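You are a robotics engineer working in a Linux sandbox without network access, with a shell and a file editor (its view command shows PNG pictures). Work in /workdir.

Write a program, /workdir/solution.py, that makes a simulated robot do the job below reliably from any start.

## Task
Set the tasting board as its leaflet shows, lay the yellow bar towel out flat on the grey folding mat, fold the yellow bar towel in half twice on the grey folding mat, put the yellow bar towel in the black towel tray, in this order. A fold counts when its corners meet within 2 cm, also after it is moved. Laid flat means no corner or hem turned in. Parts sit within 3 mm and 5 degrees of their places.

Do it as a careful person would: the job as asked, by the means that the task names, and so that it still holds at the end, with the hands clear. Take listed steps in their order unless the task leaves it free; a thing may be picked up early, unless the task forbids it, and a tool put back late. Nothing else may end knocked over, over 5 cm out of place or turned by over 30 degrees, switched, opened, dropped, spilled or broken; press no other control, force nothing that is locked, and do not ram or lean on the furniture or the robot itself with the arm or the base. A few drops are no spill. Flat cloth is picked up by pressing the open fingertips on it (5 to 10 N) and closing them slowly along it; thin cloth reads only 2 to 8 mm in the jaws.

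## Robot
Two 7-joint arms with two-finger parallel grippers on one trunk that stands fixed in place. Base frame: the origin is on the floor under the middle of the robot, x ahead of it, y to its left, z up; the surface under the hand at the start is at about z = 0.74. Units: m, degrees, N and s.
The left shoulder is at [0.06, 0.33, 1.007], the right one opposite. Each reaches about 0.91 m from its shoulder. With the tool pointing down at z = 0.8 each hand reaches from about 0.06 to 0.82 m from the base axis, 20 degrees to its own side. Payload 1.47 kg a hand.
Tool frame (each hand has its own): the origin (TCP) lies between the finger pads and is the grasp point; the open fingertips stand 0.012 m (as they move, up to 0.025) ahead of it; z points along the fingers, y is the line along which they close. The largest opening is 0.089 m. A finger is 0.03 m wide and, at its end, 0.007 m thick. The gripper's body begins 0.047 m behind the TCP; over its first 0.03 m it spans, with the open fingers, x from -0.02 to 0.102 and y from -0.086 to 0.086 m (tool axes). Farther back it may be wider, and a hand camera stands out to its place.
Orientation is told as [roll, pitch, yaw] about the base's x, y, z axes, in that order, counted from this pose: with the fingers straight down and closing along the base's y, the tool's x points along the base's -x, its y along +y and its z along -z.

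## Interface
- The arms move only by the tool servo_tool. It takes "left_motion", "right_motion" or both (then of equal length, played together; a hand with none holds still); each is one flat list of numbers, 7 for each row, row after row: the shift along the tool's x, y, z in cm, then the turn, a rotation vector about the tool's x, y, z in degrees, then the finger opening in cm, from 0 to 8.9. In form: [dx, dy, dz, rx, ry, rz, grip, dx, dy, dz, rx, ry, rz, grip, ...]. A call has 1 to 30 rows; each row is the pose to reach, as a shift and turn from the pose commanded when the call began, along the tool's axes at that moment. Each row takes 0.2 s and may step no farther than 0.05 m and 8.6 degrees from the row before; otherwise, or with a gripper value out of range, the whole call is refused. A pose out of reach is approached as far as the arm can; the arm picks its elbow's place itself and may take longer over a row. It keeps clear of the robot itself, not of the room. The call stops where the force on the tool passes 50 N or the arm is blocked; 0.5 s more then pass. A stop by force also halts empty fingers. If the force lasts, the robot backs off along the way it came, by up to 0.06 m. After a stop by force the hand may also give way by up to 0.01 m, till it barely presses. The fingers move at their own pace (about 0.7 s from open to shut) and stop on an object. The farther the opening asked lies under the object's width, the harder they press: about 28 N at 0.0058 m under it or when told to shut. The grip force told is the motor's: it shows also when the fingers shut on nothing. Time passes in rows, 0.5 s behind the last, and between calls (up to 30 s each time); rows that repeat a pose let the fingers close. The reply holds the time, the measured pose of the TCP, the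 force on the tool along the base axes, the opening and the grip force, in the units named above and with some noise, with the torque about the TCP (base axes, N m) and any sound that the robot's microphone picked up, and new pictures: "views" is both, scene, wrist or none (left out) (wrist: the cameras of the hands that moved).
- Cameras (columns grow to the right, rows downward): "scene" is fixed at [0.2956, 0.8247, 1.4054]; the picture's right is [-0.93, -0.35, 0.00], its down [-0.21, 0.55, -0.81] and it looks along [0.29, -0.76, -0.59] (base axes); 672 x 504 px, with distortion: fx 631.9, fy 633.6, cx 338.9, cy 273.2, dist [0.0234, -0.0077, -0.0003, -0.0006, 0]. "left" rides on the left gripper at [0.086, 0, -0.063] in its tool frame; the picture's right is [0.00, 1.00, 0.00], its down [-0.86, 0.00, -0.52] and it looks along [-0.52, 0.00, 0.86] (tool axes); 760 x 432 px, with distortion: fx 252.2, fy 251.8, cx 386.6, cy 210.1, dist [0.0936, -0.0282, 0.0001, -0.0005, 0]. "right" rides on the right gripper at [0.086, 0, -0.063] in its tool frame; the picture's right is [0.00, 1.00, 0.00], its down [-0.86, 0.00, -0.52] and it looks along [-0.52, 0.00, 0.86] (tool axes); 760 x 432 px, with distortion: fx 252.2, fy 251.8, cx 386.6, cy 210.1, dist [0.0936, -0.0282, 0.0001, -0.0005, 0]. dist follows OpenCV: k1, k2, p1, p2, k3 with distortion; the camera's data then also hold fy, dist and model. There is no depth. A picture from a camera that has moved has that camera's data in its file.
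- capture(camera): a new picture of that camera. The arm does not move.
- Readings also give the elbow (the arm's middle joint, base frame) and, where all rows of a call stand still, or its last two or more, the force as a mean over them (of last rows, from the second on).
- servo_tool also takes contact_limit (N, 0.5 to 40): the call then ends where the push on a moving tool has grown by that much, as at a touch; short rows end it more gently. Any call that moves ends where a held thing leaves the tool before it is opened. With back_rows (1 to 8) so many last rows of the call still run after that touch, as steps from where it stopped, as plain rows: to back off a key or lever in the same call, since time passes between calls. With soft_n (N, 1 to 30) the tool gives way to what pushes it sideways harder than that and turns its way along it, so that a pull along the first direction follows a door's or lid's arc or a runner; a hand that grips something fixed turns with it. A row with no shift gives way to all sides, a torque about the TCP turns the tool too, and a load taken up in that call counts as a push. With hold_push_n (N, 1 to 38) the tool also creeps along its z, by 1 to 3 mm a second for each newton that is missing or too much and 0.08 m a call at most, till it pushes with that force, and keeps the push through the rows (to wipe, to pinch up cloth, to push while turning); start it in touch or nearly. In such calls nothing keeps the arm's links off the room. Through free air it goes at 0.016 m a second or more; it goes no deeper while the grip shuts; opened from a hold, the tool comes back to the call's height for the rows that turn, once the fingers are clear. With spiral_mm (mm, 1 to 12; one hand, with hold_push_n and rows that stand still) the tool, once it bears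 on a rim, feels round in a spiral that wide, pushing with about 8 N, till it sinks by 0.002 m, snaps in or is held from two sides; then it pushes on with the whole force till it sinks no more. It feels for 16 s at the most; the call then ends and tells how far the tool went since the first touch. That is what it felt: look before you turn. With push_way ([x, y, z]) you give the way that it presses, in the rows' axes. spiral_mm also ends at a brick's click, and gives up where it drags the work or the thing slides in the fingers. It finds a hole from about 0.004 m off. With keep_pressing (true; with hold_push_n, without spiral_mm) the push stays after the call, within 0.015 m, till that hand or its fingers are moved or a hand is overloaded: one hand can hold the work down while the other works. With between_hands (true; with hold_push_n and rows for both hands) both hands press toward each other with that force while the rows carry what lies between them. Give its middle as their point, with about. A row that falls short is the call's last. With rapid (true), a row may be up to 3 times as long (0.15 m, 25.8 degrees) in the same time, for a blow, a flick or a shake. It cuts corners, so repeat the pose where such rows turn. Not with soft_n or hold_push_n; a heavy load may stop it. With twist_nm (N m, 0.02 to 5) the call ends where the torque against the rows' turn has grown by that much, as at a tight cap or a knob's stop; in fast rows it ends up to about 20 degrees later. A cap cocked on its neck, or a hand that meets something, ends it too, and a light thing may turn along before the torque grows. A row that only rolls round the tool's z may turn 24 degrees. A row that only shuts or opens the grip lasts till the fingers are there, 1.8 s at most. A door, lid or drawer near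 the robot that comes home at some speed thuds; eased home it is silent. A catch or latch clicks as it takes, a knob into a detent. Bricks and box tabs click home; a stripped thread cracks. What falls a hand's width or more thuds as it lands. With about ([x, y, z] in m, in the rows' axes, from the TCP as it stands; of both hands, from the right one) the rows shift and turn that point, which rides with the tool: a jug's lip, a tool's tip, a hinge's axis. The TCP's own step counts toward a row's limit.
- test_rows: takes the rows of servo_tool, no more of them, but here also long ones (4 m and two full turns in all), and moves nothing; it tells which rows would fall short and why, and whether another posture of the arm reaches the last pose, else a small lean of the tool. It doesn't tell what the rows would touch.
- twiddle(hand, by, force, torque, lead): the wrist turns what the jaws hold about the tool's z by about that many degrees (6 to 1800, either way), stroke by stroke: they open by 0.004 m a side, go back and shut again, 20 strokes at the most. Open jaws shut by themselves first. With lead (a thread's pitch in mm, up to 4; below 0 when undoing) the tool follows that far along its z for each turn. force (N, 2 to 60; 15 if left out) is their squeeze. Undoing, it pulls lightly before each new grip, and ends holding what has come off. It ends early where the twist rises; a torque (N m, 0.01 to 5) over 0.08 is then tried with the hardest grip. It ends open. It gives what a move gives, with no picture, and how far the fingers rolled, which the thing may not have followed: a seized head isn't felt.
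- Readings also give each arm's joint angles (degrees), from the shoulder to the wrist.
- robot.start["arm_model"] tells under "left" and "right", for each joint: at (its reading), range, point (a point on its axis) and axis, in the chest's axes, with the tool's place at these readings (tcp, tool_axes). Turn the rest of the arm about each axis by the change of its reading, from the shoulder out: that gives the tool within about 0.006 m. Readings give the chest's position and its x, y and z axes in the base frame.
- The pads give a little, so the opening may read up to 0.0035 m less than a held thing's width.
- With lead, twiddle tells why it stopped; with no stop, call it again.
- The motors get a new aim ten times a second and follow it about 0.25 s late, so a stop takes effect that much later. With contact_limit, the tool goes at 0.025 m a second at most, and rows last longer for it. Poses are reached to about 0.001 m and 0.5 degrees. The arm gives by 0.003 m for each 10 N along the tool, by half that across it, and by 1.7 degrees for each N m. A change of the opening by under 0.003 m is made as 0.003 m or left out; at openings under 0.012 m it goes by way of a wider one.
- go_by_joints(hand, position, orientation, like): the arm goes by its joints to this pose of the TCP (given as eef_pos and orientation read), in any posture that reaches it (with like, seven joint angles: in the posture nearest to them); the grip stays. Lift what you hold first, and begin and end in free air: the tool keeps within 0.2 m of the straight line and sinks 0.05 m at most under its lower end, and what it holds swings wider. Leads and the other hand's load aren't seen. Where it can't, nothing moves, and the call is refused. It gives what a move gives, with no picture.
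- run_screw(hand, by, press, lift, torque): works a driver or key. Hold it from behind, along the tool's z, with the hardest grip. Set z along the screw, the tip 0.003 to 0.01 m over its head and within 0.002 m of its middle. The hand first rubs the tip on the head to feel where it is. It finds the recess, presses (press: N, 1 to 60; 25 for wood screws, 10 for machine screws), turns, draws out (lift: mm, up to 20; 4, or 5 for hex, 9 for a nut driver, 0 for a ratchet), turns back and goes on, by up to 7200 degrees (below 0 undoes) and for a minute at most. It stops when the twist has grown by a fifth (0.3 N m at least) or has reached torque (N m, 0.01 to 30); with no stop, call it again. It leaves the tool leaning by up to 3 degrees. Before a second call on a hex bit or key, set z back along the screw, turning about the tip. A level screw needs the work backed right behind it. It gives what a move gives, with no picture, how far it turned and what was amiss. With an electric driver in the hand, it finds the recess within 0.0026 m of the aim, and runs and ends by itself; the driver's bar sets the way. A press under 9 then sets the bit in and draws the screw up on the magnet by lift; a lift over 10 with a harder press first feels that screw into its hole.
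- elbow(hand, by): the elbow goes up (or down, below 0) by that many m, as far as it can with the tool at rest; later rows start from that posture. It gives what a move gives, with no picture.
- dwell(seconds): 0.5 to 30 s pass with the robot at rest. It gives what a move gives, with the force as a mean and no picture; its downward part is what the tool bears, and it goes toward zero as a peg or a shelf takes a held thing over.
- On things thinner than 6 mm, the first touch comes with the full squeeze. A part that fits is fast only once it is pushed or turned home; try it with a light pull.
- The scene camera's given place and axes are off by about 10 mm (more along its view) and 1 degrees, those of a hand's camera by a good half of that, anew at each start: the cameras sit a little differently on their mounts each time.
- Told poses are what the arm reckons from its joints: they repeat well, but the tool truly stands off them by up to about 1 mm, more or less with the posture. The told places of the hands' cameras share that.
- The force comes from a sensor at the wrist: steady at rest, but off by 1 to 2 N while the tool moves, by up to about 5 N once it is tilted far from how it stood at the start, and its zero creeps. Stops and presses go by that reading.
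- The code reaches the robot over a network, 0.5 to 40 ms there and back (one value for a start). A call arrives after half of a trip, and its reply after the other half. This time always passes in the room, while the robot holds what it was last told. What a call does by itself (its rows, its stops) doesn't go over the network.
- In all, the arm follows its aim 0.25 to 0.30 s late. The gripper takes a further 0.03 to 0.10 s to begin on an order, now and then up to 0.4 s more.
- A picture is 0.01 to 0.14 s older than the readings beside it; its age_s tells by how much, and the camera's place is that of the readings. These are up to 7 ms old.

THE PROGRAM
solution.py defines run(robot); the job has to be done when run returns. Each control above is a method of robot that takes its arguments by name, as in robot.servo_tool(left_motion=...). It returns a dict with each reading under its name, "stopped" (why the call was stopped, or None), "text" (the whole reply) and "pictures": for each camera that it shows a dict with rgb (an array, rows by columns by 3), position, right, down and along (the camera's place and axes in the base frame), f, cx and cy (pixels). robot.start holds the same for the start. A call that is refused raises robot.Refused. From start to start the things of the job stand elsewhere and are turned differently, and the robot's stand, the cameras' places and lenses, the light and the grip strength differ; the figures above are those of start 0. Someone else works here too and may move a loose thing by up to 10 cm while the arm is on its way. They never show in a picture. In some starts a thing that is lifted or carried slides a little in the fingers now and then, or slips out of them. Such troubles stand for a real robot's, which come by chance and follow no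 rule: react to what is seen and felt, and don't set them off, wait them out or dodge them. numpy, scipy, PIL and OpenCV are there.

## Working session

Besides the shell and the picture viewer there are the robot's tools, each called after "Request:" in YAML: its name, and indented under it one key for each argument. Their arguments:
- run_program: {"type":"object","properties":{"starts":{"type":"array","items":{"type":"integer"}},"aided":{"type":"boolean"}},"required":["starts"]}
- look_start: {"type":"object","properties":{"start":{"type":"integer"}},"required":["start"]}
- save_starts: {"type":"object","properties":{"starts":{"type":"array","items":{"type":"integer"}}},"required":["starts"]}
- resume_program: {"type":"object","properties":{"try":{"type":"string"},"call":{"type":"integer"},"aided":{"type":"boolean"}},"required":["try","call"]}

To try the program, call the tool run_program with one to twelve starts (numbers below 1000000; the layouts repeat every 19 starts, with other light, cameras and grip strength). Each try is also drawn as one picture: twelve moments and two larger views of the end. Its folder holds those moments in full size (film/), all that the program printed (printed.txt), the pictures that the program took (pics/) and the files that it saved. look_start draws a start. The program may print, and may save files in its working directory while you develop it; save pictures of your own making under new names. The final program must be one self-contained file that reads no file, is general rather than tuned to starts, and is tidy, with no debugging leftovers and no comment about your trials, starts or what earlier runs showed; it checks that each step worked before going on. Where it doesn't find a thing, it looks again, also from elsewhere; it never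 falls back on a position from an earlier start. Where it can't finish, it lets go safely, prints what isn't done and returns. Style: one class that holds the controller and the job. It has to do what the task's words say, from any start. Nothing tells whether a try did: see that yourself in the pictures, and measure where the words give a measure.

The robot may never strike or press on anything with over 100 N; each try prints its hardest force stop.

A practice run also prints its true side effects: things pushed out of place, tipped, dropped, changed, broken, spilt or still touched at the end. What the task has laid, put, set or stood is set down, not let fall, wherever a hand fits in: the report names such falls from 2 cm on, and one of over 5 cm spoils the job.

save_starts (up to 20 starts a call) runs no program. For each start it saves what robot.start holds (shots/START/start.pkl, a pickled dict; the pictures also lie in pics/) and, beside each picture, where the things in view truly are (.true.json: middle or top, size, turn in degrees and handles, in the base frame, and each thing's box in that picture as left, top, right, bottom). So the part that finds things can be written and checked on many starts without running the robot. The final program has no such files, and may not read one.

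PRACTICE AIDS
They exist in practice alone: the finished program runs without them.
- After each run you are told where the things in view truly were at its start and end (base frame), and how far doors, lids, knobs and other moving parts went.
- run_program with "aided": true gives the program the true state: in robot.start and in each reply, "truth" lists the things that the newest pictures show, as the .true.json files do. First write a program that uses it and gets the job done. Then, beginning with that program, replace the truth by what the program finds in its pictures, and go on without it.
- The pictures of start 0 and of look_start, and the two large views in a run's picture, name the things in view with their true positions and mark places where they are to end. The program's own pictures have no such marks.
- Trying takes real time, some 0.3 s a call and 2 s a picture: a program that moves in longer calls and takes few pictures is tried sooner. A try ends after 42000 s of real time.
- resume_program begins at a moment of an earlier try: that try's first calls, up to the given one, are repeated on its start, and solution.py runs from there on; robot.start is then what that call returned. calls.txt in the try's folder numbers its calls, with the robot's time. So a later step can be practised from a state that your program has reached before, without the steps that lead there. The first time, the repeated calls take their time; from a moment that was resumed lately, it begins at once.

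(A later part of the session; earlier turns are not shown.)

```bash
cd /workdir; cat src/00_head.py src/10_things.py src/20_arms.py
```

```text
"""Set the tasting board, then lay out, fold and stow the bar towel."""
import itertools

import cv2
import numpy as np
from numpy.linalg import norm
from scipy import ndimage
from scipy.spatial.transform import Rotation

LEFT, RIGHT = 'left', 'right'
HANDS = (LEFT, RIGHT)
SIDE = {LEFT: 1, RIGHT: -1}
SHOULDER = {hand: np.array([0.06, 0.33 * SIDE[hand]]) for hand in HANDS}
TABLE = 0.74
OPEN = 0.089
REACH = 0.705   # How far from its shoulder a hand works on the table.
PLAY = 0.017    # How much wider than a part the fingers open to pass it.


Mishap = RuntimeError


def vec(*values):
    return np.array(values, float)


def unit(heading):
    return vec(np.cos(np.radians(heading)), np.sin(np.radians(heading)))


def heading(v):
    return float(np.degrees(np.arctan2(v[1], v[0])))


def wrap(angle, period=360):
    return (angle + period / 2) % period - period / 2


def diagonal(corner):
    """The heading from a corner of the towel into the cloth."""
    return corner['long'] + wrap(corner['short'] - corner['long']) / 2


def ramp(x, zero, one):
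    return np.clip((x - zero) / (one - zero), 0, 1)


def frame(xy, yaw=0.0, z=TABLE):
    """4 x 4 pose of an upright thing."""
    pose = np.eye(4)
    pose[:3, :3] = Rotation.from_euler('z', yaw, degrees=True).as_matrix()
    pose[:3, 3] = xy[0], xy[1], z
    return pose


def carry(pose, points):
    return np.asarray(points) @ pose[:3, :3].T + pose[:3, 3]


def circle(radius, z, x=0.0, y=0.0):
    turn = np.linspace(0, 2 * np.pi, 33)
    return np.stack([x + radius * np.cos(turn), y + radius * np.sin(turn), np.full(33, z)], 1)


def rectangle(half_x, half_y, z, x=0.0, y=0.0):
    return np.array([(x + i * half_x, y + j * half_y, z)
                     for i, j in ((1, 1), (-1, 1), (-1, -1), (1, -1), (1, 1))])


def block(half_x, half_y, foot, top, x=0.0, y=0.0):
    return np.vstack([rectangle(half_x, half_y, z, x, y)[:4] for z in (foot, top)])


def lathe(*profile, every=1):
    return np.vstack([circle(radius, z)[:-1:every] for radius, z in profile])


def aim(xy, z, yaw, lean=(0, 0)):
    """A hand's pose: place, turn about the vertical, and the way (degrees) that the fingers lean."""
    return vec(xy[0], xy[1], z, yaw, *lean)


def matrix(pose):
    turn = Rotation.from_rotvec([pose[5], -pose[4], 0], degrees=True) * Rotation.from_euler('z', pose[3], degrees=True)
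    tool = np.eye(4)
    tool[:3, :3], tool[:3, 3] = turn.as_matrix() * (-1, 1, -1), pose[:3]
    return tool


def unmatrix(tool, near):
    """The hand's pose for a 4 x 4 tool pose, with the yaw nearest to the given one."""
    lean = unit(heading(tool[:2, 2])) * np.degrees(np.arccos(np.clip(-tool[2, 2], -1, 1)))
    upright = Rotation.from_rotvec([-lean[1], lean[0], 0], degrees=True).apply(-tool[:3, 0])
    return aim(tool[:2, 3], tool[2, 3], near + wrap(heading(upright) - near), lean)


REST = {hand: aim((0.3, 0.45 * SIDE[hand]), 1.05, 200 * SIDE[hand]) for hand in HANDS}


def easy_yaw(hand, xy):
    """The middle of the wrist's range over this place; it turns 170 degrees to either side."""
    return heading(vec(*xy[:2]) - SHOULDER[hand]) + 180 * SIDE[hand]


def tip_length(width):
    return float(np.interp(width, *FINGERTIP))


def spots(colour, weight, points):
    """A clue to a thing: this colour is seen at these points of it (or not, with a weight below 0)."""
    return colour, weight, np.array(list(points), float)


def grid(xs, ys, *zs):
    return itertools.product(xs, ys, zs)


def border(half_x, half_y, z):
    """Points along the sides of a rectangle."""
    shares = np.linspace(-0.9, 0.9, 15)
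    return [*grid((-half_x, half_x), shares * half_y, z), *grid(shares * half_x, (-half_y, half_y), z)]


# How far the fingertips stand ahead of the tool's origin, by opening.
FINGERTIP = (0, 0.02, 0.03, 0.04, 0.05, 0.07, OPEN), (0.0245, 0.0255, 0.0254, 0.0246, 0.0233, 0.019, 0.0125)
# Hue, its spread, and the least saturation.
HUES = {'orange': (14, 8, 0.38), 'green': (133, 33, 0.2), 'purple': (277, 24, 0.25), 'wood': (38, 16, 0.2)}
PARTS_AREA = (0.12, 0.84), (-0.30, 0.64)

MAT = {
    'solids': [], 'lines': [rectangle(0.17, 0.245, 0)], 'step': 0.01, 'turns': range(-45, 46, 3),
    'area': ((0.1, 0.8), (-0.65, 0.35)), 'cell': 0.005,
    'clues': [spots('blue', -1, border(0.162, 0.237, 0)), spots('blue', 1, border(0.178, 0.253, 0))]}
TRAY = {
    'solids': [], 'lines': [rectangle(0.1, 0.135, 0.025)], 'step': 0.01, 'turns': range(-90, 90, 4),
    'area': ((0.3, 1.0), (-0.1, 0.7)), 'cell': 0.005,
    'clues': [spots('dark', 0.5, border(0.088, 0.123, 0.012)), spots('blue', -1, border(0.092, 0.127, 0.02)),
              spots('blue', 0.7, border(0.112, 0.147, 0.012))]}

# The board's x runs toward the shaker's end and its y toward the signs' slots.
COLUMNS = {'orange': -0.0885, 'green': -0.0225, 'purple': 0.0435}
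CUP_ROW, SIGN_ROW, SHAKER_SEAT = -0.0188, 0.0362, (0.1055, 0.0273)
BOARD = {
    'solids': [], 'step': 0.005, 'turns': range(0, 180, 5), 'area': PARTS_AREA, 'cell': 0.0025,
    'lines': [line for x in COLUMNS.values() for line in (
        circle(0.022, 0.019, x, CUP_ROW), circle(0.0256, 0.019, x, CUP_ROW),
        rectangle(0.0187, 0.0089, 0.019, x, SIGN_ROW))]
    + [circle(0.0143, 0.024, *SHAKER_SEAT), circle(0.0183, 0.024, *SHAKER_SEAT),
       rectangle(0.105, 0.016, 0.019, -0.0225, 0.0365),
       np.c_[[-0.1275, -0.1275, 0.1275, 0.1275], [0.02, -0.0525, -0.0525, 0.0525], [0.011] * 4]],
    'clues': [spots('wood', 1, grid(np.arange(-0.12, 0.121, 0.01), np.arange(-0.045, 0.046, 0.01), 0.015)),
              spots('wood', -0.7, grid(np.arange(-0.12, 0.121, 0.01), (-0.065, 0.065), 0.015)),
              spots('wood', -0.3, grid((-0.14, 0.14), np.arange(-0.045, 0.046, 0.01), 0.015))]}
# A part's origin is the middle of its foot. hold: how high on it the fingertips come.
# floor: the height of its seat over the table; rim: the seat's depth.
# clues find it standing, body in any pose. waists: heights at which it is taken
# when it lies, with its width there; depth: how far the fingertips then pass its axis.
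SIGN = {
    'solids': [block(0.0178, 0.0079, 0, 0.016), block(0.0118, 0.0038, 0.016, 0.054),
               block(0.0248, 0.0039, 0.054, 0.08)],
    'lines': [rectangle(0.0248, 0.0039, 0.08), rectangle(0.0178, 0.0079, 0.016)],
    'step': 0.0025, 'turns': range(0, 180, 10), 'area': PARTS_AREA, 'cell': 0.0025,
    'height': 0.08, 'width': 0.008, 'hold': 0.057, 'floor': 0.009, 'rim': 0.01,
    'waists': [(0.067, 0.0496), (0.035, 0.0236), (0.008, 0.0356)], 'depth': 0.007,
    'clues': [spots('own', 0.35, grid(np.arange(-0.02, 0.021, 0.005), [0], 0.076)),
              spots('own', 0.35, grid(np.arange(-0.02, 0.021, 0.005), [0], 0.058)),
              spots('own', 0.3, grid((-0.008, 0, 0.008), [0], 0.034)),
              spots('own', -0.3, grid((-0.023, 0.023), [0], 0.034)),
              spots('own', -0.3, grid((-0.01, 0, 0.01), (-0.014, 0.014), 0.058))],
    'body': [spots('own', 0.4, grid((-0.021, -0.007, 0.007, 0.021), [0], 0.058, 0.076)),
             spots('own', 0.25, grid((-0.008, 0.008), [0], 0.022, 0.034, 0.046)),
             spots('own', 0.35, block(0.014, 0.004, 0.004, 0.012)),
             spots('own', -0.3, grid((-0.02, 0.02), [0], 0.025, 0.035, 0.045)),
             spots('own', -0.15, grid((-0.012, 0.012), [0], -0.007, 0.086)),
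             spots('own', -0.15, grid((-0.03, 0.03), [0], 0.008, 0.067)),
             spots('own', -0.2, grid((-0.008, 0.008), (-0.014, 0.014), 0.03, 0.07))]}
CUP = {
    'solids': [lathe((0.0197, 0), (0.0197, 0.009)), lathe((0.0197, 0.009), (0.0252, 0.02), (0.026, 0.052))],
    'lines': [circle(0.0231, 0.052)], 'step': 0.003, 'turns': [0], 'area': PARTS_AREA, 'cell': 0.0025,
    'height': 0.052, 'width': 0.052, 'hold': 0.037, 'floor': 0.012, 'rim': 0.007,
    'waists': [(0.032, 0.05), (0.015, 0.047)], 'depth': 0.016,
    'clues': [spots('own', 0.7, circle(0.0245, 0.052)), spots('own', 0.3, circle(0.021, 0.025)),
              spots('white', 0.3, circle(0.016, 0.052)), spots('own', -0.6, circle(0.012, 0.052))],
    'body': [spots('own', 0.9, lathe((0.017, 0.003), (0.021, 0.018), (0.022, 0.034), (0.0245, 0.049), every=4)),
             spots('own', -0.6, lathe((0.012, -0.006), (0.026, 0), (0.03, 0.025), (0.031, 0.054), every=4)),
             spots('white', 0.15, lathe((0.013, 0.05), every=4)), spots('own', -0.15, lathe((0.013, 0.056), every=4))]}
SHAKER = {
    'solids': [lathe((0.0127, 0), (0.0132, 0.054), (0.0102, 0.058))],
    'lines': [circle(0.0102, 0.058)], 'step': 0.003, 'turns': [0], 'area': PARTS_AREA, 'cell': 0.0025,
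    'height': 0.058, 'width': 0.026, 'hold': 0.034, 'floor': 0.012, 'rim': 0.012,
    'waists': [(0.034, 0.026), (0.015, 0.026)], 'depth': 0.012,
    'clues': [spots('white', 0.3, circle(0.005, 0.058)), spots('white', 0.3, circle(0.005, 0.02)),
              spots('edge', 0.6, circle(0.0105, 0.058)), spots('edge', -0.4, circle(0.003, 0.058)),
              spots('white', -0.2, circle(0.022, 0.058))],
    'body': [spots('pale', 1, lathe((0.009, 0.004), (0.009, 0.022), (0.009, 0.04), every=4)),
             spots('pale', -0.8, lathe((0.009, -0.006), (0.02, 0.004), (0.02, 0.022), (0.02, 0.04), every=4)),
             spots('pale', -0.2, lathe((0.011, 0.051), every=4)),
             spots('edge', 0.3, lathe((0.011, 0.051), (0.009, 0.058), every=4))]}
# The leaflet's order of work: name -> shape, colour and place on the board.
PARTS = {**{f'{colour} sign': (SIGN, colour, (x, SIGN_ROW)) for colour, x in COLUMNS.items()},
         **{f'{colour} cup': (CUP, colour, (x, CUP_ROW)) for colour, x in COLUMNS.items()},
         'shaker': (SHAKER, 'white', SHAKER_SEAT)}



# The towel's stripes run along its long side.
LENGTH, BREADTH, PITCH = 0.41, 0.27, 0.0394
TOWEL_AREA, CELL = ((0.1, 1.0), (-0.7, 0.6)), 0.002
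# What lies around a corner of the towel: a map, its mean that counts as wrong and as right, and the lines
# whose greatest mean counts: from, to, and how far across the stripes, all from the end of the outermost stripe.
CORNER = [('stripe', 0.4, 0.9, 0.004, 0.03, [0]),
          ('stripe', 0.2, 0.7, 0.03, 0.06, [-0.003, 0.003]),
          ('stripe', 0.3, 0.8, 0.007, 0.045, [PITCH - 0.002, PITCH + 0.002]),
          ('stripe', -0.8, 0.6, 0.01, 0.03, 2 * PITCH + vec(-0.005, 0, 0.005)),
          ('stripe', 0.5, 0.1, 0, 0.05, PITCH / 2 + vec(-0.004, 0.004)),
          ('stripe', 0.6, 0.15, 0.002, 0.04, [-0.011]),
          ('stripe', 0.6, 0.1, -0.009, -0.003, [0]),
          ('stripe', 0.6, 0.2, -0.02, -0.008, [PITCH]),
          ('stripe', 0.8, 0.45, 0.005, 0.05, np.arange(-0.052, -0.025, 0.004)),
          ('cloth', 0.4, 0.8, 0.004, 0.05, [-0.009]),
          ('cloth', -0.5, 0.8, 0.055, 0.085, [0]),
          ('cloth', 0.6, 0.9, 0.01, 0.07, [0.06])]
class Job:
    """The arms' controller, the eyes and the steps of the job. A step that fails raises RuntimeError."""

    def __init__(self, robot):
        self.robot = robot
        self.reading = robot.start
        self.grip = {hand: self.width(hand) for hand in HANDS}
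        self.told = {hand: unmatrix(self.tool(hand), self.wrist_yaw(hand)) for hand in HANDS}
        self.mount = {hand: np.zeros(6) for hand in HANDS}
        self.dice = np.random.default_rng(0)
        self.board = self.mat = self.tray = None
        self.parts = {}
        self.held = None
        self.laid_corners = []

    # ------------------------------------------------------------------ arms

    def tool(self, hand):
        tool = np.eye(4)
        turn = Rotation.from_euler('xyz', self.reading[hand + '_orientation'], degrees=True)
        tool[:3, :3], tool[:3, 3] = turn.as_matrix() * (-1, 1, -1), self.reading[hand + '_eef_pos']
        return tool

    def wrist_yaw(self, hand):
        """Roughly the hand's yaw, counted through whole turns as the last joint stands."""
        return easy_yaw(hand, self.reading[hand + '_eef_pos']) + SIDE[hand] * self.reading[hand + '_joint angles'][6]

    def pose(self, hand):
        return unmatrix(self.tool(hand), self.told[hand][3])

    def shifted(self, hand, xy=(0, 0), up=0.0):
        return self.told[hand] + (*xy, up, 0, 0, 0)

    def width(self, hand):
        return self.reading[hand + '_width']

    @staticmethod
    def rows(origin, steps):
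        """The controller's rows for (pose, opening) steps."""
        rows = []
        for pose, width in steps:
            step = np.linalg.inv(matrix(origin)) @ matrix(pose)
            turn = Rotation.from_matrix(step[:3, :3]).as_rotvec(degrees=True)
            rows += [*step[:3, 3] * 100, *turn, np.clip(width * 100, 0, 8.9)]
        return [float(number) for number in rows]

    def play(self, steps, **options):
        """Run each hand's steps, all hands together. Returns whether they ran to their end."""
        for first in range(0, min(map(len, steps.values())), 30):
            batch = {hand: steps[hand][first:first + 30] for hand in steps}
            motions = {hand + '_motion': self.rows(self.told[hand], batch[hand]) for hand in steps}
            self.reading = self.robot.servo_tool(**motions, **options)
            ended = self.reading['stopped'] or 'out of reach' in self.reading['text']
            for hand in steps:
                goal, self.grip[hand] = batch[hand][-1]
                self.told[hand][3] = min((pose for pose, _ in batch[hand][::-1]),
                                         key=lambda pose: norm(matrix(pose) - self.tool(hand)))[3]
                error = self.pose(hand) - goal
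                self.told[hand] = goal + error * (1 if ended or options or norm(error[:3]) > 0.003 else 0.3)
            if ended:
                return False
        return True

    def steps(self, ways, pace=0.04, rest=0, ease=True):
        """Even steps from where the hands are through their waypoints, which they pass together."""
        knots = {hand: np.array([self.told[hand], *way]) for hand, way in ways.items()}
        legs = np.diff(list(knots.values()), axis=1)
        cost = np.maximum(norm(legs[..., :3], axis=2) / pace, norm(legs[..., 3:], axis=2) / 7.5).max(0) + 1e-6
        marks = np.r_[0, np.cumsum(cost)]
        speed = np.ones(int(np.ceil(marks[-1])))
        if ease and len(speed) > 1:
            speed = np.r_[0.25, 0.6, speed[2:], 0.75, 0.45, 0.15]
        times = np.r_[np.cumsum(speed) / speed.sum(), np.ones(rest)] * marks[-1]
        return {hand: [(pose, self.grip[hand]) for pose in np.stack([np.interp(times, marks, k) for k in way.T], 1)]
                for hand, way in knots.items()}

    def move(self, ways, pace=0.04, rest=0, grip=None):
        if grip is not None:
            self.grip.update(dict.fromkeys(ways, grip))
        return self.play(self.steps(ways, pace, rest))

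    def go(self, hand, *way, **options):
        return self.move({hand: way or [self.told[hand]]}, **options)

    def feel(self, hand, pose, force, pace=0.004):
        """Go toward a pose until something is touched. Returns whether it was."""
        self.play(self.steps({hand: [pose]}, pace, ease=False), contact_limit=force)
        return bool(self.reading['stopped'])

    def reaches(self, hand, *way):
        """Whether the hand can follow this way from where it is."""
        steps = self.steps({hand: way}, ease=False)[hand]
        steps = steps[::-1][::len(steps) // 30 + 1][::-1]
        reply = self.robot.test_rows(**{hand + '_motion': self.rows(self.told[hand], steps)})
        return 'would fall short' not in reply['text']

    def travel(self, goals, clear=0.93, grip=None):
        """Rise to a height that is clear of everything, cross over, and come down on the goals."""
        def high(pose):
            return pose if pose[2] >= clear else aim(pose, clear, pose[3])

        if self.move({hand: [high(self.told[hand]), high(goal), goal] for hand, goal in goals.items()}, rest=1, grip=grip):
            return True
        if self.reading['stopped']:
            return False
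        for hand, goal in goals.items():
            if norm(self.pose(hand) - goal) > 8 or norm(self.pose(hand)[:3] - goal[:3]) > 0.02:
                self.untangle(hand, goal[3])
                self.go(hand, high(goal), goal, rest=1)
        return all(norm(self.pose(hand)[:3] - goal[:3]) < 0.005 for hand, goal in goals.items())

    def untangle(self, hand, yaw):
        """Draw a hand that has fallen short toward its shoulder, and give its arm an easy posture."""
        way = heading(self.told[hand][:2] - SHOULDER[hand])
        xy = SHOULDER[hand] + 0.42 * unit(way)
        near = 0.8 * self.told[hand][:2] + 0.2 * xy
        self.go(hand, aim(near, max(self.told[hand][2], 0.9), self.told[hand][3]), aim(xy, 1.02, self.told[hand][3]))
        yaw = easy_yaw(hand, xy) + np.clip(yaw - easy_yaw(hand, xy), -150, 150)
        if self.pose(hand)[2] > 0.95:
            like = -way * SIDE[hand], -17, 0, 120, 0, 75, (yaw - easy_yaw(hand, xy)) * SIDE[hand]
            try:
                self.reading = self.robot.go_by_joints(hand=hand, position=[*map(float, xy), 1.02],
                                                       orientation=[0, 0, float(wrap(yaw))], like=list(map(float, like)))
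            except self.robot.Refused:
                return
            self.told[hand] = unmatrix(self.tool(hand), self.wrist_yaw(hand))
```

```bash
cd /workdir; cat src/50_cloth.py src/60_towel.py src/90_run.py
```

```text
    # ------------------------------------------------------------------ seeing the towel

    def chart(self, view, height=0.003):
        """The towel as a view shows it, seen from above: maps of cloth, stripe and what is shown, and its outline."""
        def blur(image, size):
            return cv2.GaussianBlur(image.astype(np.float32), (0, 0), size / CELL)

        things = self.others() + [({'solids': [block(0.13, 0.055, 0, 0.024)]}, self.board)]
        shown = self.level(view, view['free'] & ~self.shadow(view, things, 0), TOWEL_AREA, height, CELL) > 0.99
        red, green, blue = cv2.split(self.level(view, view['image'], TOWEL_AREA, height, CELL))
        tint = blur((1.8 * green - 0.8 * red - blue) / (red + green + 20), 0.001) * (red > 0.9 * green) * shown
        yellow = ramp(tint / np.maximum(ndimage.maximum_filter(blur(tint, 0.003), 21), 0.11), 0.25, 0.75)
        core = ndimage.binary_opening(yellow > 0.9, iterations=2)
        near = blur(core, 0.008)
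        light = np.minimum(*(colour * near / (blur(colour * core, 0.008) + 1e-3) for colour in (red, green)))
        stripe = ramp(light, 0.8, 0.96) * (1 - yellow) * (near > 0.03) * shown
        labels, count = ndimage.label(ndimage.binary_closing(yellow + stripe > 0.5, iterations=2))
        inside = ndimage.binary_erosion(labels, iterations=3) & (stripe > 0.8)
        sizes = np.minimum(*(ndimage.sum(part, labels, range(1, count + 1)) * CELL ** 2 for part in (core, 6 * inside)))
        if not count or sizes.max() < 0.002:
            return None
        cloth = ndimage.binary_fill_holes(labels == sizes.argmax() + 1)
        rim, clear = cloth & ~ndimage.binary_erosion(cloth), ndimage.binary_erosion(shown, iterations=2)
        return {'cloth': cloth, 'stripe': np.float32(stripe * cloth), 'area': cloth.sum() * CELL ** 2,
                'rim': self.places(rim), 'free rim': self.places(rim & clear), 'middle': self.places(cloth).mean(0),
                'whole': clear[rim].mean() > 0.97}

    @staticmethod
    def places(mask):
        return np.argwhere(mask) * CELL + np.array(TOWEL_AREA)[:, 0]

    def read(self, chart, layer, points):
        return self.sample(chart[layer], ((points - np.array(TOWEL_AREA)[:, 0]) / CELL)[..., ::-1])

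    def corners(self, chart):
        """The towel's own corners that lie open, told from folds by how the stripes end; the surest first.

        Each has its tip, the headings of its long and short hem, and a score.
        """
        def mean(layer, start, end, offsets):
            return np.max([self.read(chart, layer, ends[:, None] + np.linspace((start, v), (end, v), 7) @ axes).mean(1)
                           for v in offsets], 0)

        stripe = cv2.GaussianBlur(chart['stripe'], (0, 0), 1.5)
        slope = (cv2.Sobel(stripe, -1, 0, 1) + 1j * cv2.Sobel(stripe, -1, 1, 0)) ** 2
        grain = np.degrees(np.angle(-ndimage.gaussian_filter(slope, 4)))[stripe > 0.7] / 2
        longs = np.tile(np.r_[grain, grain + 180], 2)
        shorts = longs + np.repeat((90, -90), len(longs) // 2)
        axes = np.stack([unit(longs).T, unit(shorts).T], 1)
        ends = np.tile(self.places(stripe > 0.7), (4, 1)) - 0.022 * axes[:, 0]
        if not len(ends):
            return []
        scores = np.prod([ramp(mean(layer, *lines), wrong, right) for layer, wrong, right, *lines in CORNER], 0)
        beyond = mean('cloth', -0.016, -0.008, [0, 0.02]), mean('cloth', 0.005, 0.05, [-0.032])
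        scores *= 1 - 0.7 * abs(beyond[0] - beyond[1])
        corners = []
        while scores.max() > 0.2:
            i = scores.argmax()
            near = norm(ends - ends[i], axis=1) < 0.03
            tip = ends[near & (scores > 0.8 * scores[i]) & ((axes * axes[i]).sum((1, 2)) > 1.8)].mean(0) - 0.0145 * axes[i, 1]
            on_top = min(beyond[0][i], beyond[1][i]) > 0.5
            corners.append({'tip': tip if on_top else self.tip(chart, tip, (longs[i] + shorts[i]) / 2, 0.025),
                            'long': longs[i], 'short': shorts[i], 'score': scores[i], 'on top': on_top})
            scores[near] = 0
        return corners

    @staticmethod
    def tip(chart, near, inward, radius):
        """The point of the outline near a place that stands out farthest against a heading."""
        rim = chart['rim'][norm(chart['rim'] - near, axis=1) < radius]
        if not len(rim):
            return near
        depth = rim @ unit(inward)
        return rim[depth < depth.min() + 0.002].mean(0) - 0.002 * unit(inward)

    @staticmethod
    def edge(chart, near, inward):
        """Where the outline crosses a heading within 3 cm of a place."""
        depth, aside = ((chart['free rim'] - near) @ unit(way) for way in (inward, inward + 90))
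        depth = depth[(abs(depth) < 0.03) & (abs(aside) < 0.015)]
        if len(depth) < 4:
            raise Mishap('the towel is not where it was')
        return near + (np.median(depth) - CELL / 2) * unit(inward)

    def end(self, chart, corner, inset):
        """The point of the short edge at a corner that lies that far from the long hem."""
        along = 0.03 * unit(corner['long'])
        hem = self.edge(chart, corner['tip'] + along, corner['short'])
        return self.edge(chart, hem - along + inset * unit(corner['short']), corner['long'])

    def peak(self, chart, inward):
        """The outline's foremost point against a heading, as a corner, with how much blunter than square it is."""
        tip = self.tip(chart, chart['middle'], inward, 1)
        blunt = np.ptp(chart['rim'][(chart['rim'] - tip) @ unit(inward) < 0.01] @ unit(inward + 90)) / 2 - 0.01
        return {'tip': tip, 'long': inward + 45, 'short': inward - 45, 'blunt': blunt,
                'score': ramp(blunt, 0.06, 0), 'on top': False}

    def quad(self, chart):
        """The four corners of the outline: near left, far left, far right, near right."""
        turn = wrap(cv2.minAreaRect(chart['rim'].astype(np.float32))[2], 90)
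        corners = [self.peak(chart, turn + inward) for inward in (-45, -135, 135, 45)]
        for i, corner in enumerate(corners):
            sides = sorted((corners[k]['tip'] - corner['tip'] for k in (i - 1, i - 3)), key=norm)
            corner.update(short=heading(sides[0]), long=heading(sides[1]), score=max(corner['score'], 0.6))
        return corners

    def likely_corners(self, chart):
        """The corners that show as such, and the points of the outline, which may be corners that are rolled up."""
        if min(abs(self.misfit(chart, *sides)).max() for sides in ((BREADTH, LENGTH), (LENGTH, BREADTH))) < 0.05:
            return self.quad(chart)
        corners = [{**corner, 'score': corner['score'] ** (4 if corner['on top'] else 0.6)} for corner in self.corners(chart)]
        corners = [corner for corner in corners if corner['score'] > 0.66]
        for peak in sorted((self.peak(chart, inward) for inward in range(0, 360, 10)), key=lambda peak: peak['blunt']):
            if all(norm(peak['tip'] - corner['tip']) > 0.05 for corner in corners):
                known = any(norm(peak['tip'] - tip) < 0.045 for tip in self.laid_corners)
                peak['score'] *= 0.9 if known else 0.4
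                corners += [peak, {**peak, 'long': peak['short'], 'short': peak['long']}]
        return corners

    def misfit(self, chart, breadth, length):
        """How far the outline's sides and area are from those of a rectangle that lies across the robot's front."""
        tips = np.array([corner['tip'] for corner in self.quad(chart)])
        sides = norm(tips - np.roll(tips, -1, 0), axis=1)
        bulge = (chart['area'] - cv2.contourArea(tips.astype(np.float32))) / length
        return np.r_[sides - (breadth, length, breadth, length), bulge]

    def see_close(self, hand, height=0.003):
        """Chart what the hand's camera shows of the towel."""
        chart = self.chart(self.look(hand), height)
        if chart is None:
            raise Mishap('the towel is not where it was')
        return chart

    def look_down(self, hand, xy, height=1.1):
        """A view from above of a place, with the other hand out of the way."""
        offset = xy - (0.1, 0) - SHOULDER[hand]
        over = aim(SHOULDER[hand] + offset * min(1, 0.68 / norm(offset)), height, 180 * SIDE[hand], (25, 0))
        self.travel({**REST, hand: over}, grip=OPEN)
        return self.look(hand)

    def see_towel(self, near, height=0.003):
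        """Chart the whole towel. It is looked for near a place first, then all over the table."""
        for place in (near, *(self.mat[:2, 3] + shift for shift in ((0.2, 0), (0, 0), (0.15, -0.25), (0.15, 0.3)))):
            for _ in range(3):
                chart = self.chart(self.look_down(RIGHT if place[1] < 0.1 else LEFT, place), height)
                if chart is None:
                    break
                if chart['whole'] or norm(chart['middle'] - place) < 0.03:
                    return chart
                place = chart['middle']
        raise RuntimeError('cannot find the towel')

    def see_tray(self, views):
        pose = self.find_flat(views, TRAY, 0.3)
        self.tray = self.tray if pose is None else pose
        return pose is not None

    def calibrate_right(self):
        """Fit the right hand's camera to the board and the mat, as the left one has found them."""
        views = []
        for *shift, yaw, lean in ((0.1, 0.06, -90, 0), (0.08, -0.05, -180, 20), (0.12, 0.14, -180, 25), (0.1, -0.08, -270, 0)):
            self.travel({**REST, RIGHT: aim(self.mat[:2, 3] + shift, 1.07, yaw, (lean, 0))}, grip=OPEN)
            views.append(self.look(RIGHT))
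        lines = [carry(pose, line) for shape, pose in ((BOARD, self.board), (MAT, self.mat)) for line in shape['lines']]
        self.calibrate(views, {'solids': [], 'step': 0.006, 'lines': lines}, np.eye(4), np.zeros(6))

    # ------------------------------------------------------------------ handling cloth

    def holds(self, hand):
        return self.grip[hand] == 0 and self.width(hand) > 0.0008

    def clear_way(self, hand):
        self.travel({other: REST[other] for other in HANDS if other != hand})

    def hover(self, spots, width, clear=0.93):
        """Bring hands over their (place, yaw), at a height for a close look."""
        if not self.travel({hand: aim(xy, 0.86, yaw) for hand, (xy, yaw) in spots.items()}, clear, width):
            raise Mishap('a hand does not reach the towel')

    def touch_down(self, spots, width):
        """Set the fingertips of each hand on the cloth at its (place, yaw)."""
        def fingers(hand, up):
            return aim(spots[hand][0], TABLE + tip_length(width) + up, spots[hand][1])

        self.move({hand: [fingers(hand, 0.06), fingers(hand, 0.025)] for hand in spots}, grip=width)
        for hand in spots:
            if norm(self.pose(hand)[:2] - spots[hand][0]) > 0.005 or not self.feel(hand, fingers(hand, -0.01), 2):
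                raise Mishap('a hand does not reach the towel')

    def work_fingers(self, outward, widths, **options):
        """Take the fingers through some openings. Toward a hand's heading, only the finger on that side moves."""
        self.play({hand: [(self.shifted(hand, (0, 0) if way is None else (width - widths[0]) / 2 * unit(way)), width)
                          for width in widths] for hand, way in outward.items()}, **options)

    def gather(self, spots, span, force, outward=None):
        """Press the open fingertips on the cloth and close them slowly along it."""
        self.touch_down(spots, span)
        self.work_fingers(dict.fromkeys(spots, outward), (span, *np.linspace(span, 0.013, int(span / 0.007)), 0, 0, 0),
                          hold_push_n=force)
        self.move({hand: [self.shifted(hand, up=0.008)] for hand in spots}, rest=1)
        self.note('gather', [round(self.width(hand) * 1000, 1) for hand in spots])
        return min(map(self.width, spots))

    def pinch(self, hand, edge, inward, yaw, depth, force):
        """Pin the cloth with one fingertip, that deep inside an edge, and sweep the edge up to it with the other."""
        span = depth + 0.01
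        return self.gather({hand: (edge + (depth - span / 2) * unit(inward), yaw)}, span, force, inward + 180)

    def release(self, outward, span=0.05):
        """Open toward each hand's heading, so that the pinched cloth springs flat, and rise."""
        self.work_fingers(outward, (0, *np.linspace(0.013, span, 4), span, span))
        self.move({hand: [self.shifted(hand, up=0.08)] for hand in outward}, pace=0.02)

    def sweep(self, ways, **options):
        """Move hands that hold the towel. If one loses it they go on; False once neither has it."""
        for _ in range(3):
            if self.move(ways, **options) or not any(map(self.holds, ways)):
                break
            lead = next(iter(ways))
            last = np.argmin([norm(pose[:3] - self.told[lead][:3]) for pose in ways[lead]])
            ways = {hand: way[min(last + 1, len(way) - 1):] for hand, way in ways.items()}
        return any(map(self.holds, ways))

    def let_go(self):
        """Set down whatever the hands hold, and draw them back."""
        for hand in HANDS:
            if self.holds(hand) or (self.held and hand == LEFT):
                self.go(hand, aim(self.told[hand], max(min(self.told[hand][2], 0.87), 0.78), self.told[hand][3]), pace=0.02)
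                self.feel(hand, aim(self.told[hand], 0.76, self.told[hand][3]), 2)
                self.go(hand, grip=0.06, rest=4)
        self.held = None
        self.travel(REST)

    # ------------------------------------------------------------------ laying the towel out

    def board_end(self):
        """How far to the right the board reaches."""
        return carry(self.board, rectangle(0.1275, 0.0525, 0))[:, 1].min()

    def towel_place(self):
        """The middle of the open towel's place on the mat, clear of the board."""
        x, y = self.mat[:2, 3]
        return vec(x, np.clip(self.board_end() - 0.235, y - 0.038, y))

    def make_room(self):
        """Nudge the board to the left, by less than 5 cm, if it covers the towel's place on the mat."""
        shift = min(self.mat[1, 3] + 0.225 - self.board_end(), 0.044)
        if shift < 0.03:
            return
        way = 90 + wrap(heading(self.board[:2, 0]) - 90, 180)
        end = self.board[:2, 3] - 0.1275 * unit(way)

        def fingers(past, z):
            return aim(end + (past - 0.02) * unit(way), z, way, 20 * unit(way))

        self.travel({**REST, LEFT: fingers(-0.03, 0.88)}, grip=0.06)
        if self.fit_board([self.look(LEFT)], slide=4):
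            end = self.board[:2, 3] - 0.1275 * unit(way)
            self.go(LEFT, fingers(-0.015, TABLE + 0.0285), pace=0.02)
            self.feel(LEFT, fingers(shift, TABLE + 0.0285), 15)
            self.go(LEFT, fingers(-0.015, 0.79), fingers(-0.015, 0.9))
        self.set_board()

    def has_room(self, hand, xy, spare=0.0):
        """Whether the hand can pinch at this place, clear of the tray and the board."""
< truncated lines 267-325 >
...ir[second]['tip']
        away = unit(heading(line))
        self.clear_way(first)
        self.take_corner(first, pair[first], plan['yaws'][first][0])
        taken = self.shifted(first)
        if norm(line) < 0.25:
            self.go(first, aim(taken[:2] + 0.02 * away, 0.78, taken[3], -30 * away))
        else:
            self.go(first, self.shifted(first, plan['draw'], 0.015), pace=0.015)
        try:
            self.take_corner(second, {**pair[second], 'tip': pair[second]['tip'] + plan['draw']},
                             plan['yaws'][second][0], 0.03 + 0.7 * norm(plan['draw']))
        except Mishap:
            self.travel({second: REST[second]})
            self.go(first, taken, pace=0.015)
            self.release({first: diagonal(pair[first]) + 180})
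            raise

    def tauten(self, hang, gap):
        """Draw the hands apart till the hem between them pulls. Returns the gap at which it is just slack."""
        def pull():
            return (self.reading['right_force'][1] - self.reading['left_force'][1]) / 2

        slack = pull()
        while gap < LENGTH + 0.03 and all(map(self.holds, HANDS)) and pull() - slack < 0.7:
            gap += 0.006
            self.move({hand: [hang(hand, gap)] for hand in HANDS}, rest=2)
        self.note('taut', gap, pull() - slack)
        return gap - 0.002 - 0.002 * np.clip(pull() - slack, 0, 4)

    def spread(self, yaws, hem):
        """Lift the towel by what the hands hold till it hangs free, and draw it down flat toward the robot."""
        def station(hand, gap, share):
            """A hand's pose on the slope, from 1 at its top to 0 at its end."""
            x, y = self.towel_place()
            if hem == 'long':
                drop, lean, end = 0.255, 28, (x - 0.11, y)
            else:
                drop, lean, end = 0.38, 60, (max(0.28, x - 0.15), min(y + 0.05, -0.13))
            back, up, lean = (np.interp(share, (0, 0.1, 0.8, 0.95, 1), values) for values in (
                (0, 0.03, drop - 0.025, drop + 0.06, drop + 0.06), (0.008, 0.025, drop - 0.035, drop + 0.01, drop + 0.03),
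                (0, 0, 0.9 * lean, lean, lean)))
            inward = 12 * (hem == 'short') * min(1, 5 * up)
            return aim(vec(*end) + (back, SIDE[hand] * gap / 2), 0.766 + up, yaws[hand], (lean, -SIDE[hand] * inward))

        def lift(hand, share, rise):
            start, end = self.told[hand], station(hand, gap, 1)
            pose = start + (end - start) * (share, share, rise, share, rise, share)
            if len(yaws) == 2:
                line = self.told[LEFT][:2] - self.told[RIGHT][:2]
                turned = unit(heading(line) + share * wrap(90 - heading(line))) * (norm(line) + share * (gap - norm(line)))
                pose[:2] += SIDE[hand] / 2 * (turned - (1 - share) * line - share * vec(0, gap))
            return pose

        gap = 0.2 if hem == 'short' else min(norm(self.told[LEFT][:2] - self.told[RIGHT][:2]), 0.35)
        course = (0, 0.2), (0.15, 0.65), (0.4, 0.85), (0.7, 0.95), (1, 1)
        if not self.sweep({hand: [lift(hand, *knot) for knot in course] for hand in yaws}, pace=0.03, rest=4):
            return
        if all(map(self.holds, HANDS)):
            gap = self.tauten(lambda hand, gap: station(hand, gap, 1), gap)
            hem = 'long' if gap > 0.32 else 'short'
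        if self.sweep({hand: [station(hand, gap, share) for share in (1, 0.95, 0.8, 0.1, 0)] for hand in yaws}, pace=0.03):
            self.release({hand: 135 * SIDE[hand] for hand in yaws if self.holds(hand)})

    def inside(self, chart, hand):
        """The places well inside the outline that a hand can work at; any in its reach if none is clear of things."""
        depth = ndimage.distance_transform_edt(chart['cloth']) * CELL
        places = self.places(depth > min(0.035, 0.7 * depth.max()))[::10]
        places = places[norm(places - SHOULDER[hand], axis=1) < REACH]
        roomy = [self.has_room(hand, place) for place in places]
        return places[roomy] if any(roomy) else places

    def shove(self, chart, hand, tip):
        """Press the open fingertips on the towel, and slide it as it lies till a corner is in the hand's reach."""
        way = heading(SHOULDER[hand] - tip)
        shift = (norm(SHOULDER[hand] - tip) - REACH + 0.015) * unit(way)
        xy = min(self.inside(chart, hand), key=lambda place: norm(place - tip - 0.06 * unit(way)), default=None)
        if xy is None:
            return self.fetch(chart)
        spot = {hand: (xy, easy_yaw(hand, xy) + wrap(way - easy_yaw(hand, xy), 180))}
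        self.clear_way(hand)
        self.hover(spot, 0.06)
        self.touch_down(spot, 0.06)
        self.play(self.steps({hand: [self.told[hand], self.shifted(hand, shift)]}, pace=0.008), hold_push_n=6)
        self.go(hand, self.shifted(hand, up=0.08), pace=0.02)
        self.laid_corners = [corner + shift for corner in self.laid_corners]

    def fetch(self, chart):
        """Pick the towel up anywhere with one hand, and draw it out on the mat."""
        hand = LEFT if chart['middle'][1] > 0 else RIGHT
        places = self.inside(chart, hand)
        if not len(places):
            raise RuntimeError('the towel is out of reach')
        spot = {hand: (places[self.dice.integers(len(places))], 225 * SIDE[hand])}
        self.clear_way(hand)
        self.hover(spot, 0.05)
        self.gather(spot, 0.05, 6)
        self.spread({hand: 225 * SIDE[hand]}, 'short')

    def stroke(self, corner):
        """Stroke a curled corner outward with shut fingers, and press it down."""
        def fingers(depth, up):
            return aim(corner['tip'] + depth * unit(inward), TABLE + tip_length(0) + up, yaw)

        inward = diagonal(corner)
        hand = LEFT if corner['tip'][1] > self.mat[1, 3] else RIGHT
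        yaw = easy_yaw(hand, corner['tip']) + wrap(inward + 90 - easy_yaw(hand, corner['tip']), 180)
        self.travel({**REST, hand: fingers(0.045, 0.06)}, grip=0)
        self.go(hand, fingers(0.045, 0.006), pace=0.02)
        self.go(hand, fingers(0.002, 0.006), pace=0.006)
        self.feel(hand, fingers(0.002, -0.01), 5)
        self.go(hand, self.shifted(hand, up=0.06), pace=0.02)

    def lies_open(self, chart, slack):
        """Whether the whole towel lies along the mat and on it."""
        tips = np.array([(*corner['tip'], TABLE) for corner in self.quad(chart)])
        beyond = abs(carry(np.linalg.inv(self.mat), tips)[:, :2]) - (0.17, 0.245)
        return abs(self.misfit(chart, BREADTH, LENGTH)).max() < slack and beyond.max() < 0.012

    def open_further(self, chart, chance):
        """Take one step toward the open towel; chance is how much the choice of corners is left to the dice."""
        corners = self.likely_corners(chart)
        self.note('corners', [(c['tip'], round(float(c['score']), 2)) for c in corners[:6]])
        pairs = [dict(zip(HANDS, two)) for two in itertools.permutations(corners, 2)]
        plans = [self.pair_plan(pair) for pair in pairs
                 if all(self.has_room(hand, corner['tip'], 0.07) for hand, corner in pair.items())]
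        plan = max(plans, key=lambda plan: plan['worth'] * (1 - chance * self.dice.random()), default={'worth': 0})
        if plan['worth'] < 0.05:
            self.note('fetch')
            return self.fetch(chart)
        self.note('pair', {k: v for k, v in plan.items() if k != 'pair'}, [c['tip'] for c in plan['pair'].values()])
        if plan['short']:
            return self.shove(chart, plan['short'], plan['pair'][plan['short']]['tip'])
        self.take_pair(plan)
        self.spread({hand: plan['yaws'][hand][1] for hand in HANDS}, plan['hem'])
        self.laid_corners = [self.told[hand][:2] for hand in HANDS if plan['pair'][hand]['score'] > 0.6]

    def lay_out(self):
        """Lay the towel out flat on the mat and return its chart."""
        strokes = 0
        for turn in itertools.count():
            chart = self.see_towel(self.towel_place() + (0.12, 0.03))
            curled = [corner for corner in self.quad(chart) if corner['blunt'] > 0.0035]
            self.note('flat?', 'blunt', vec(*[c['blunt'] for c in self.quad(chart)]) * 1000, 'misfit', self.misfit(chart, BREADTH, LENGTH) * 1000)
            if self.lies_open(chart, 0.015) and not curled:
                return chart
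            if turn == 8:
                raise RuntimeError('the towel does not lie flat')
            try:
                if self.lies_open(chart, 0.035) and curled and strokes < 2:
                    strokes += 1
                    for corner in curled:
                        self.stroke(corner)
                else:
                    strokes = 0
                    self.open_further(chart, 0.8 * ramp(turn, 3, 8))
            except Mishap as error:
                self.note('mishap', error)
                self.let_go()

    # ------------------------------------------------------------------ folding and stowing

    def fold_lengthwise(self, chart):
        """Lift the towel's long middle line at both ends, and draw the hanging halves down together."""
        def station(hand, back, up):
            return aim(self.towel_place() + (back, SIDE[hand] * gap / 2), 0.766 + up, 90 * SIDE[hand])

        corners = self.quad(chart)
        ends = {LEFT: corners[:2], RIGHT: corners[2:]}
        middles = {hand: (one['tip'] + other['tip']) / 2 for hand, (one, other) in ends.items()}
        way = heading(middles[LEFT] - middles[RIGHT])

        def spots():
            return {hand: (middles[hand] - 0.022 * SIDE[hand] * unit(way), way - 90 + 90 * SIDE[hand]) for hand in HANDS}

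        self.hover(spots(), OPEN)
        for hand in HANDS:
            close = self.see_close(hand)
            middles[hand] = np.mean([self.end(close, corner, BREADTH / 2) for corner in ends[hand]], 0)
        self.note('middles', middles)
        if self.gather(spots(), 0.05, 6) < 0.0016:
            self.release(dict.fromkeys(HANDS))
            raise Mishap('the middle of the towel is missed')
        gap = norm(self.told[LEFT][:2] - self.told[RIGHT][:2])
        self.sweep({hand: [self.shifted(hand, up=0.12), station(hand, 0.11, 0.146)] for hand in HANDS}, pace=0.02, rest=3)
        slope = (0.1, 0.136), (0, 0.09), (-0.085, 0.03), (-0.11, 0.005)
        self.sweep({hand: [station(hand, *knot) for knot in slope] for hand in HANDS}, pace=0.02, rest=1)
        self.release(dict.fromkeys(HANDS), 0.03)

    def take_end(self, hand, corner, depth, force, least, height=0.006, inset=0.055):
        """Pinch all layers of the folded towel at the short edge beside its hems' corner."""
        inward = corner['long']
        yaw = 180 * SIDE[hand] + wrap(inward + 90, 180)
        self.clear_way(hand)
        for more in (0, 0.005):
            self.hover({hand: (corner['tip'] + inset * unit(corner['short']) + 0.02 * unit(inward), yaw)}, depth + 0.01)
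            edge = self.end(self.see_close(hand, height), corner, inset)
            self.note('end', edge)
            if self.pinch(hand, edge, inward, yaw, depth + more, force) > least:
                return depth + more
            self.feel(hand, self.shifted(hand, up=-0.02), 2.5)
            self.release({hand: inward + 180}, depth)
        raise Mishap('not all layers of the towel are caught')

    def fold_across(self, chart):
        """With the right hand, turn the right end of the halved towel over onto the left one."""
        def over(edge):
            return aim(edge - 0.006 * unit(goal['short']) + (depth + 0.009) * unit(goal['long']), 0.782, goal['long'] - 90)

        _, goal, corner, _ = self.quad(chart)
        depth = self.take_end(RIGHT, corner, 0.048, 7, 0.003)
        start, end = self.told[RIGHT], over(goal['tip'] + 0.055 * unit(goal['short']))
        arch = (0.04, 0.02), (0.35, 0.1), (0.5, 0.112), (0.65, 0.1), (0.93, 0.03), (1, 0.004)
        if not self.sweep({RIGHT: [start + share * (end - start) + (0, 0, up, 0, 0, 0) for share, up in arch]}, pace=0.02):
            raise Mishap('the towel has slipped out')
        edge = self.end(self.see_close(RIGHT, 0.005), goal, 0.055)
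        self.note('landing', edge, (over(edge) - end)[:2] * 1000)
        self.go(RIGHT, over(edge), pace=0.005)
        self.feel(RIGHT, self.shifted(RIGHT, up=-0.03), 2.5)
        self.release({RIGHT: goal['long'] + 180})

    def stow(self, chart):
        """Take the folded towel by its hems, carry it around the board and draw it down into the tray."""
        def station(past, up):
            way = 90 + wrap(heading(self.tray[:2, 1]) - 90, 180)
            return reaching(aim(self.tray[:2, 3] + past * unit(way), 0.766 + up, way + 90))

        def reaching(pose):
            way = pose[:2] - SHOULDER[LEFT]
            lean = np.clip(260 * (norm(way) - REACH + 0.015 + 0.25 * max(pose[2] - 0.9, 0)), 0, 40)
            return aim(pose, pose[2], pose[3], lean * unit(heading(way)))

        corner = self.quad(chart)[1]
        self.see_tray([self.look_down(LEFT, self.tray[:2, 3])])
        drop = LENGTH / 2 - self.take_end(LEFT, corner, 0.06, 8, 0.0062)
        back = unit(corner['long'])
        around = aim((self.board[0, 3] + 0.12, self.board_end() - 0.03), 0.88 + drop, 180)
        self.sweep({LEFT: [self.shifted(LEFT, 0.02 * back, 0.06), self.shifted(LEFT, 0.03 * back, drop + 0.04),
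                           self.shifted(LEFT, 0.03 * back, drop + 0.11), reaching(around), station(-0.18, drop + 0.06)]},
                   pace=0.02, rest=3)
        self.note('tray seen', self.see_tray([self.look(LEFT)]), self.tray[:2, 3])
        slope = (-0.18, drop + 0.05), (-0.14, drop + 0.02), (-0.06, drop - 0.03), (0.02, 0.04), (0.045, 0.018)
        if not self.sweep({LEFT: [station(*knot) for knot in slope]}, pace=0.02, rest=1):
            raise Mishap('the towel has slipped out')
        self.release({LEFT: self.told[LEFT][3] - 90}, 0.06)

    def prepare(self):
        self.make_room()
        for shift in (0, 0.1, -0.1):
            if self.see_tray([self.look_down(LEFT, self.mat[:2, 3] + (0.25, 0.45 + shift))]):
                break
        self.calibrate_right()

    def do_towel(self):
        chart = self.lay_out()
        self.fold_lengthwise(chart)
        chart = self.see_towel(self.towel_place() - (0.06, 0), 0.006)
        self.note('FOLD1', self.misfit(chart, BREADTH / 2, LENGTH) * 1000)
        self.fold_across(chart)
        chart = self.see_towel(chart['middle'] + (0, 0.1), 0.01)
        self.note('FOLD2', self.misfit(chart, BREADTH / 2, LENGTH / 2) * 1000)
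        self.stow(chart)
        chart = self.chart(self.look_down(LEFT, self.tray[:2, 3], 1.0), 0.014)
        self.note('TRAY', self.misfit(chart, BREADTH / 2, LENGTH / 2) * 1000)
        self.travel(REST)
    def run(self):
        try:
            self.travel({RIGHT: REST[RIGHT]})
            self.set_board()
            self.prepare()
            self.do_towel()
        except RuntimeError as error:
            print('Not done:', error)


def run(robot):
    Job(robot).run()
```

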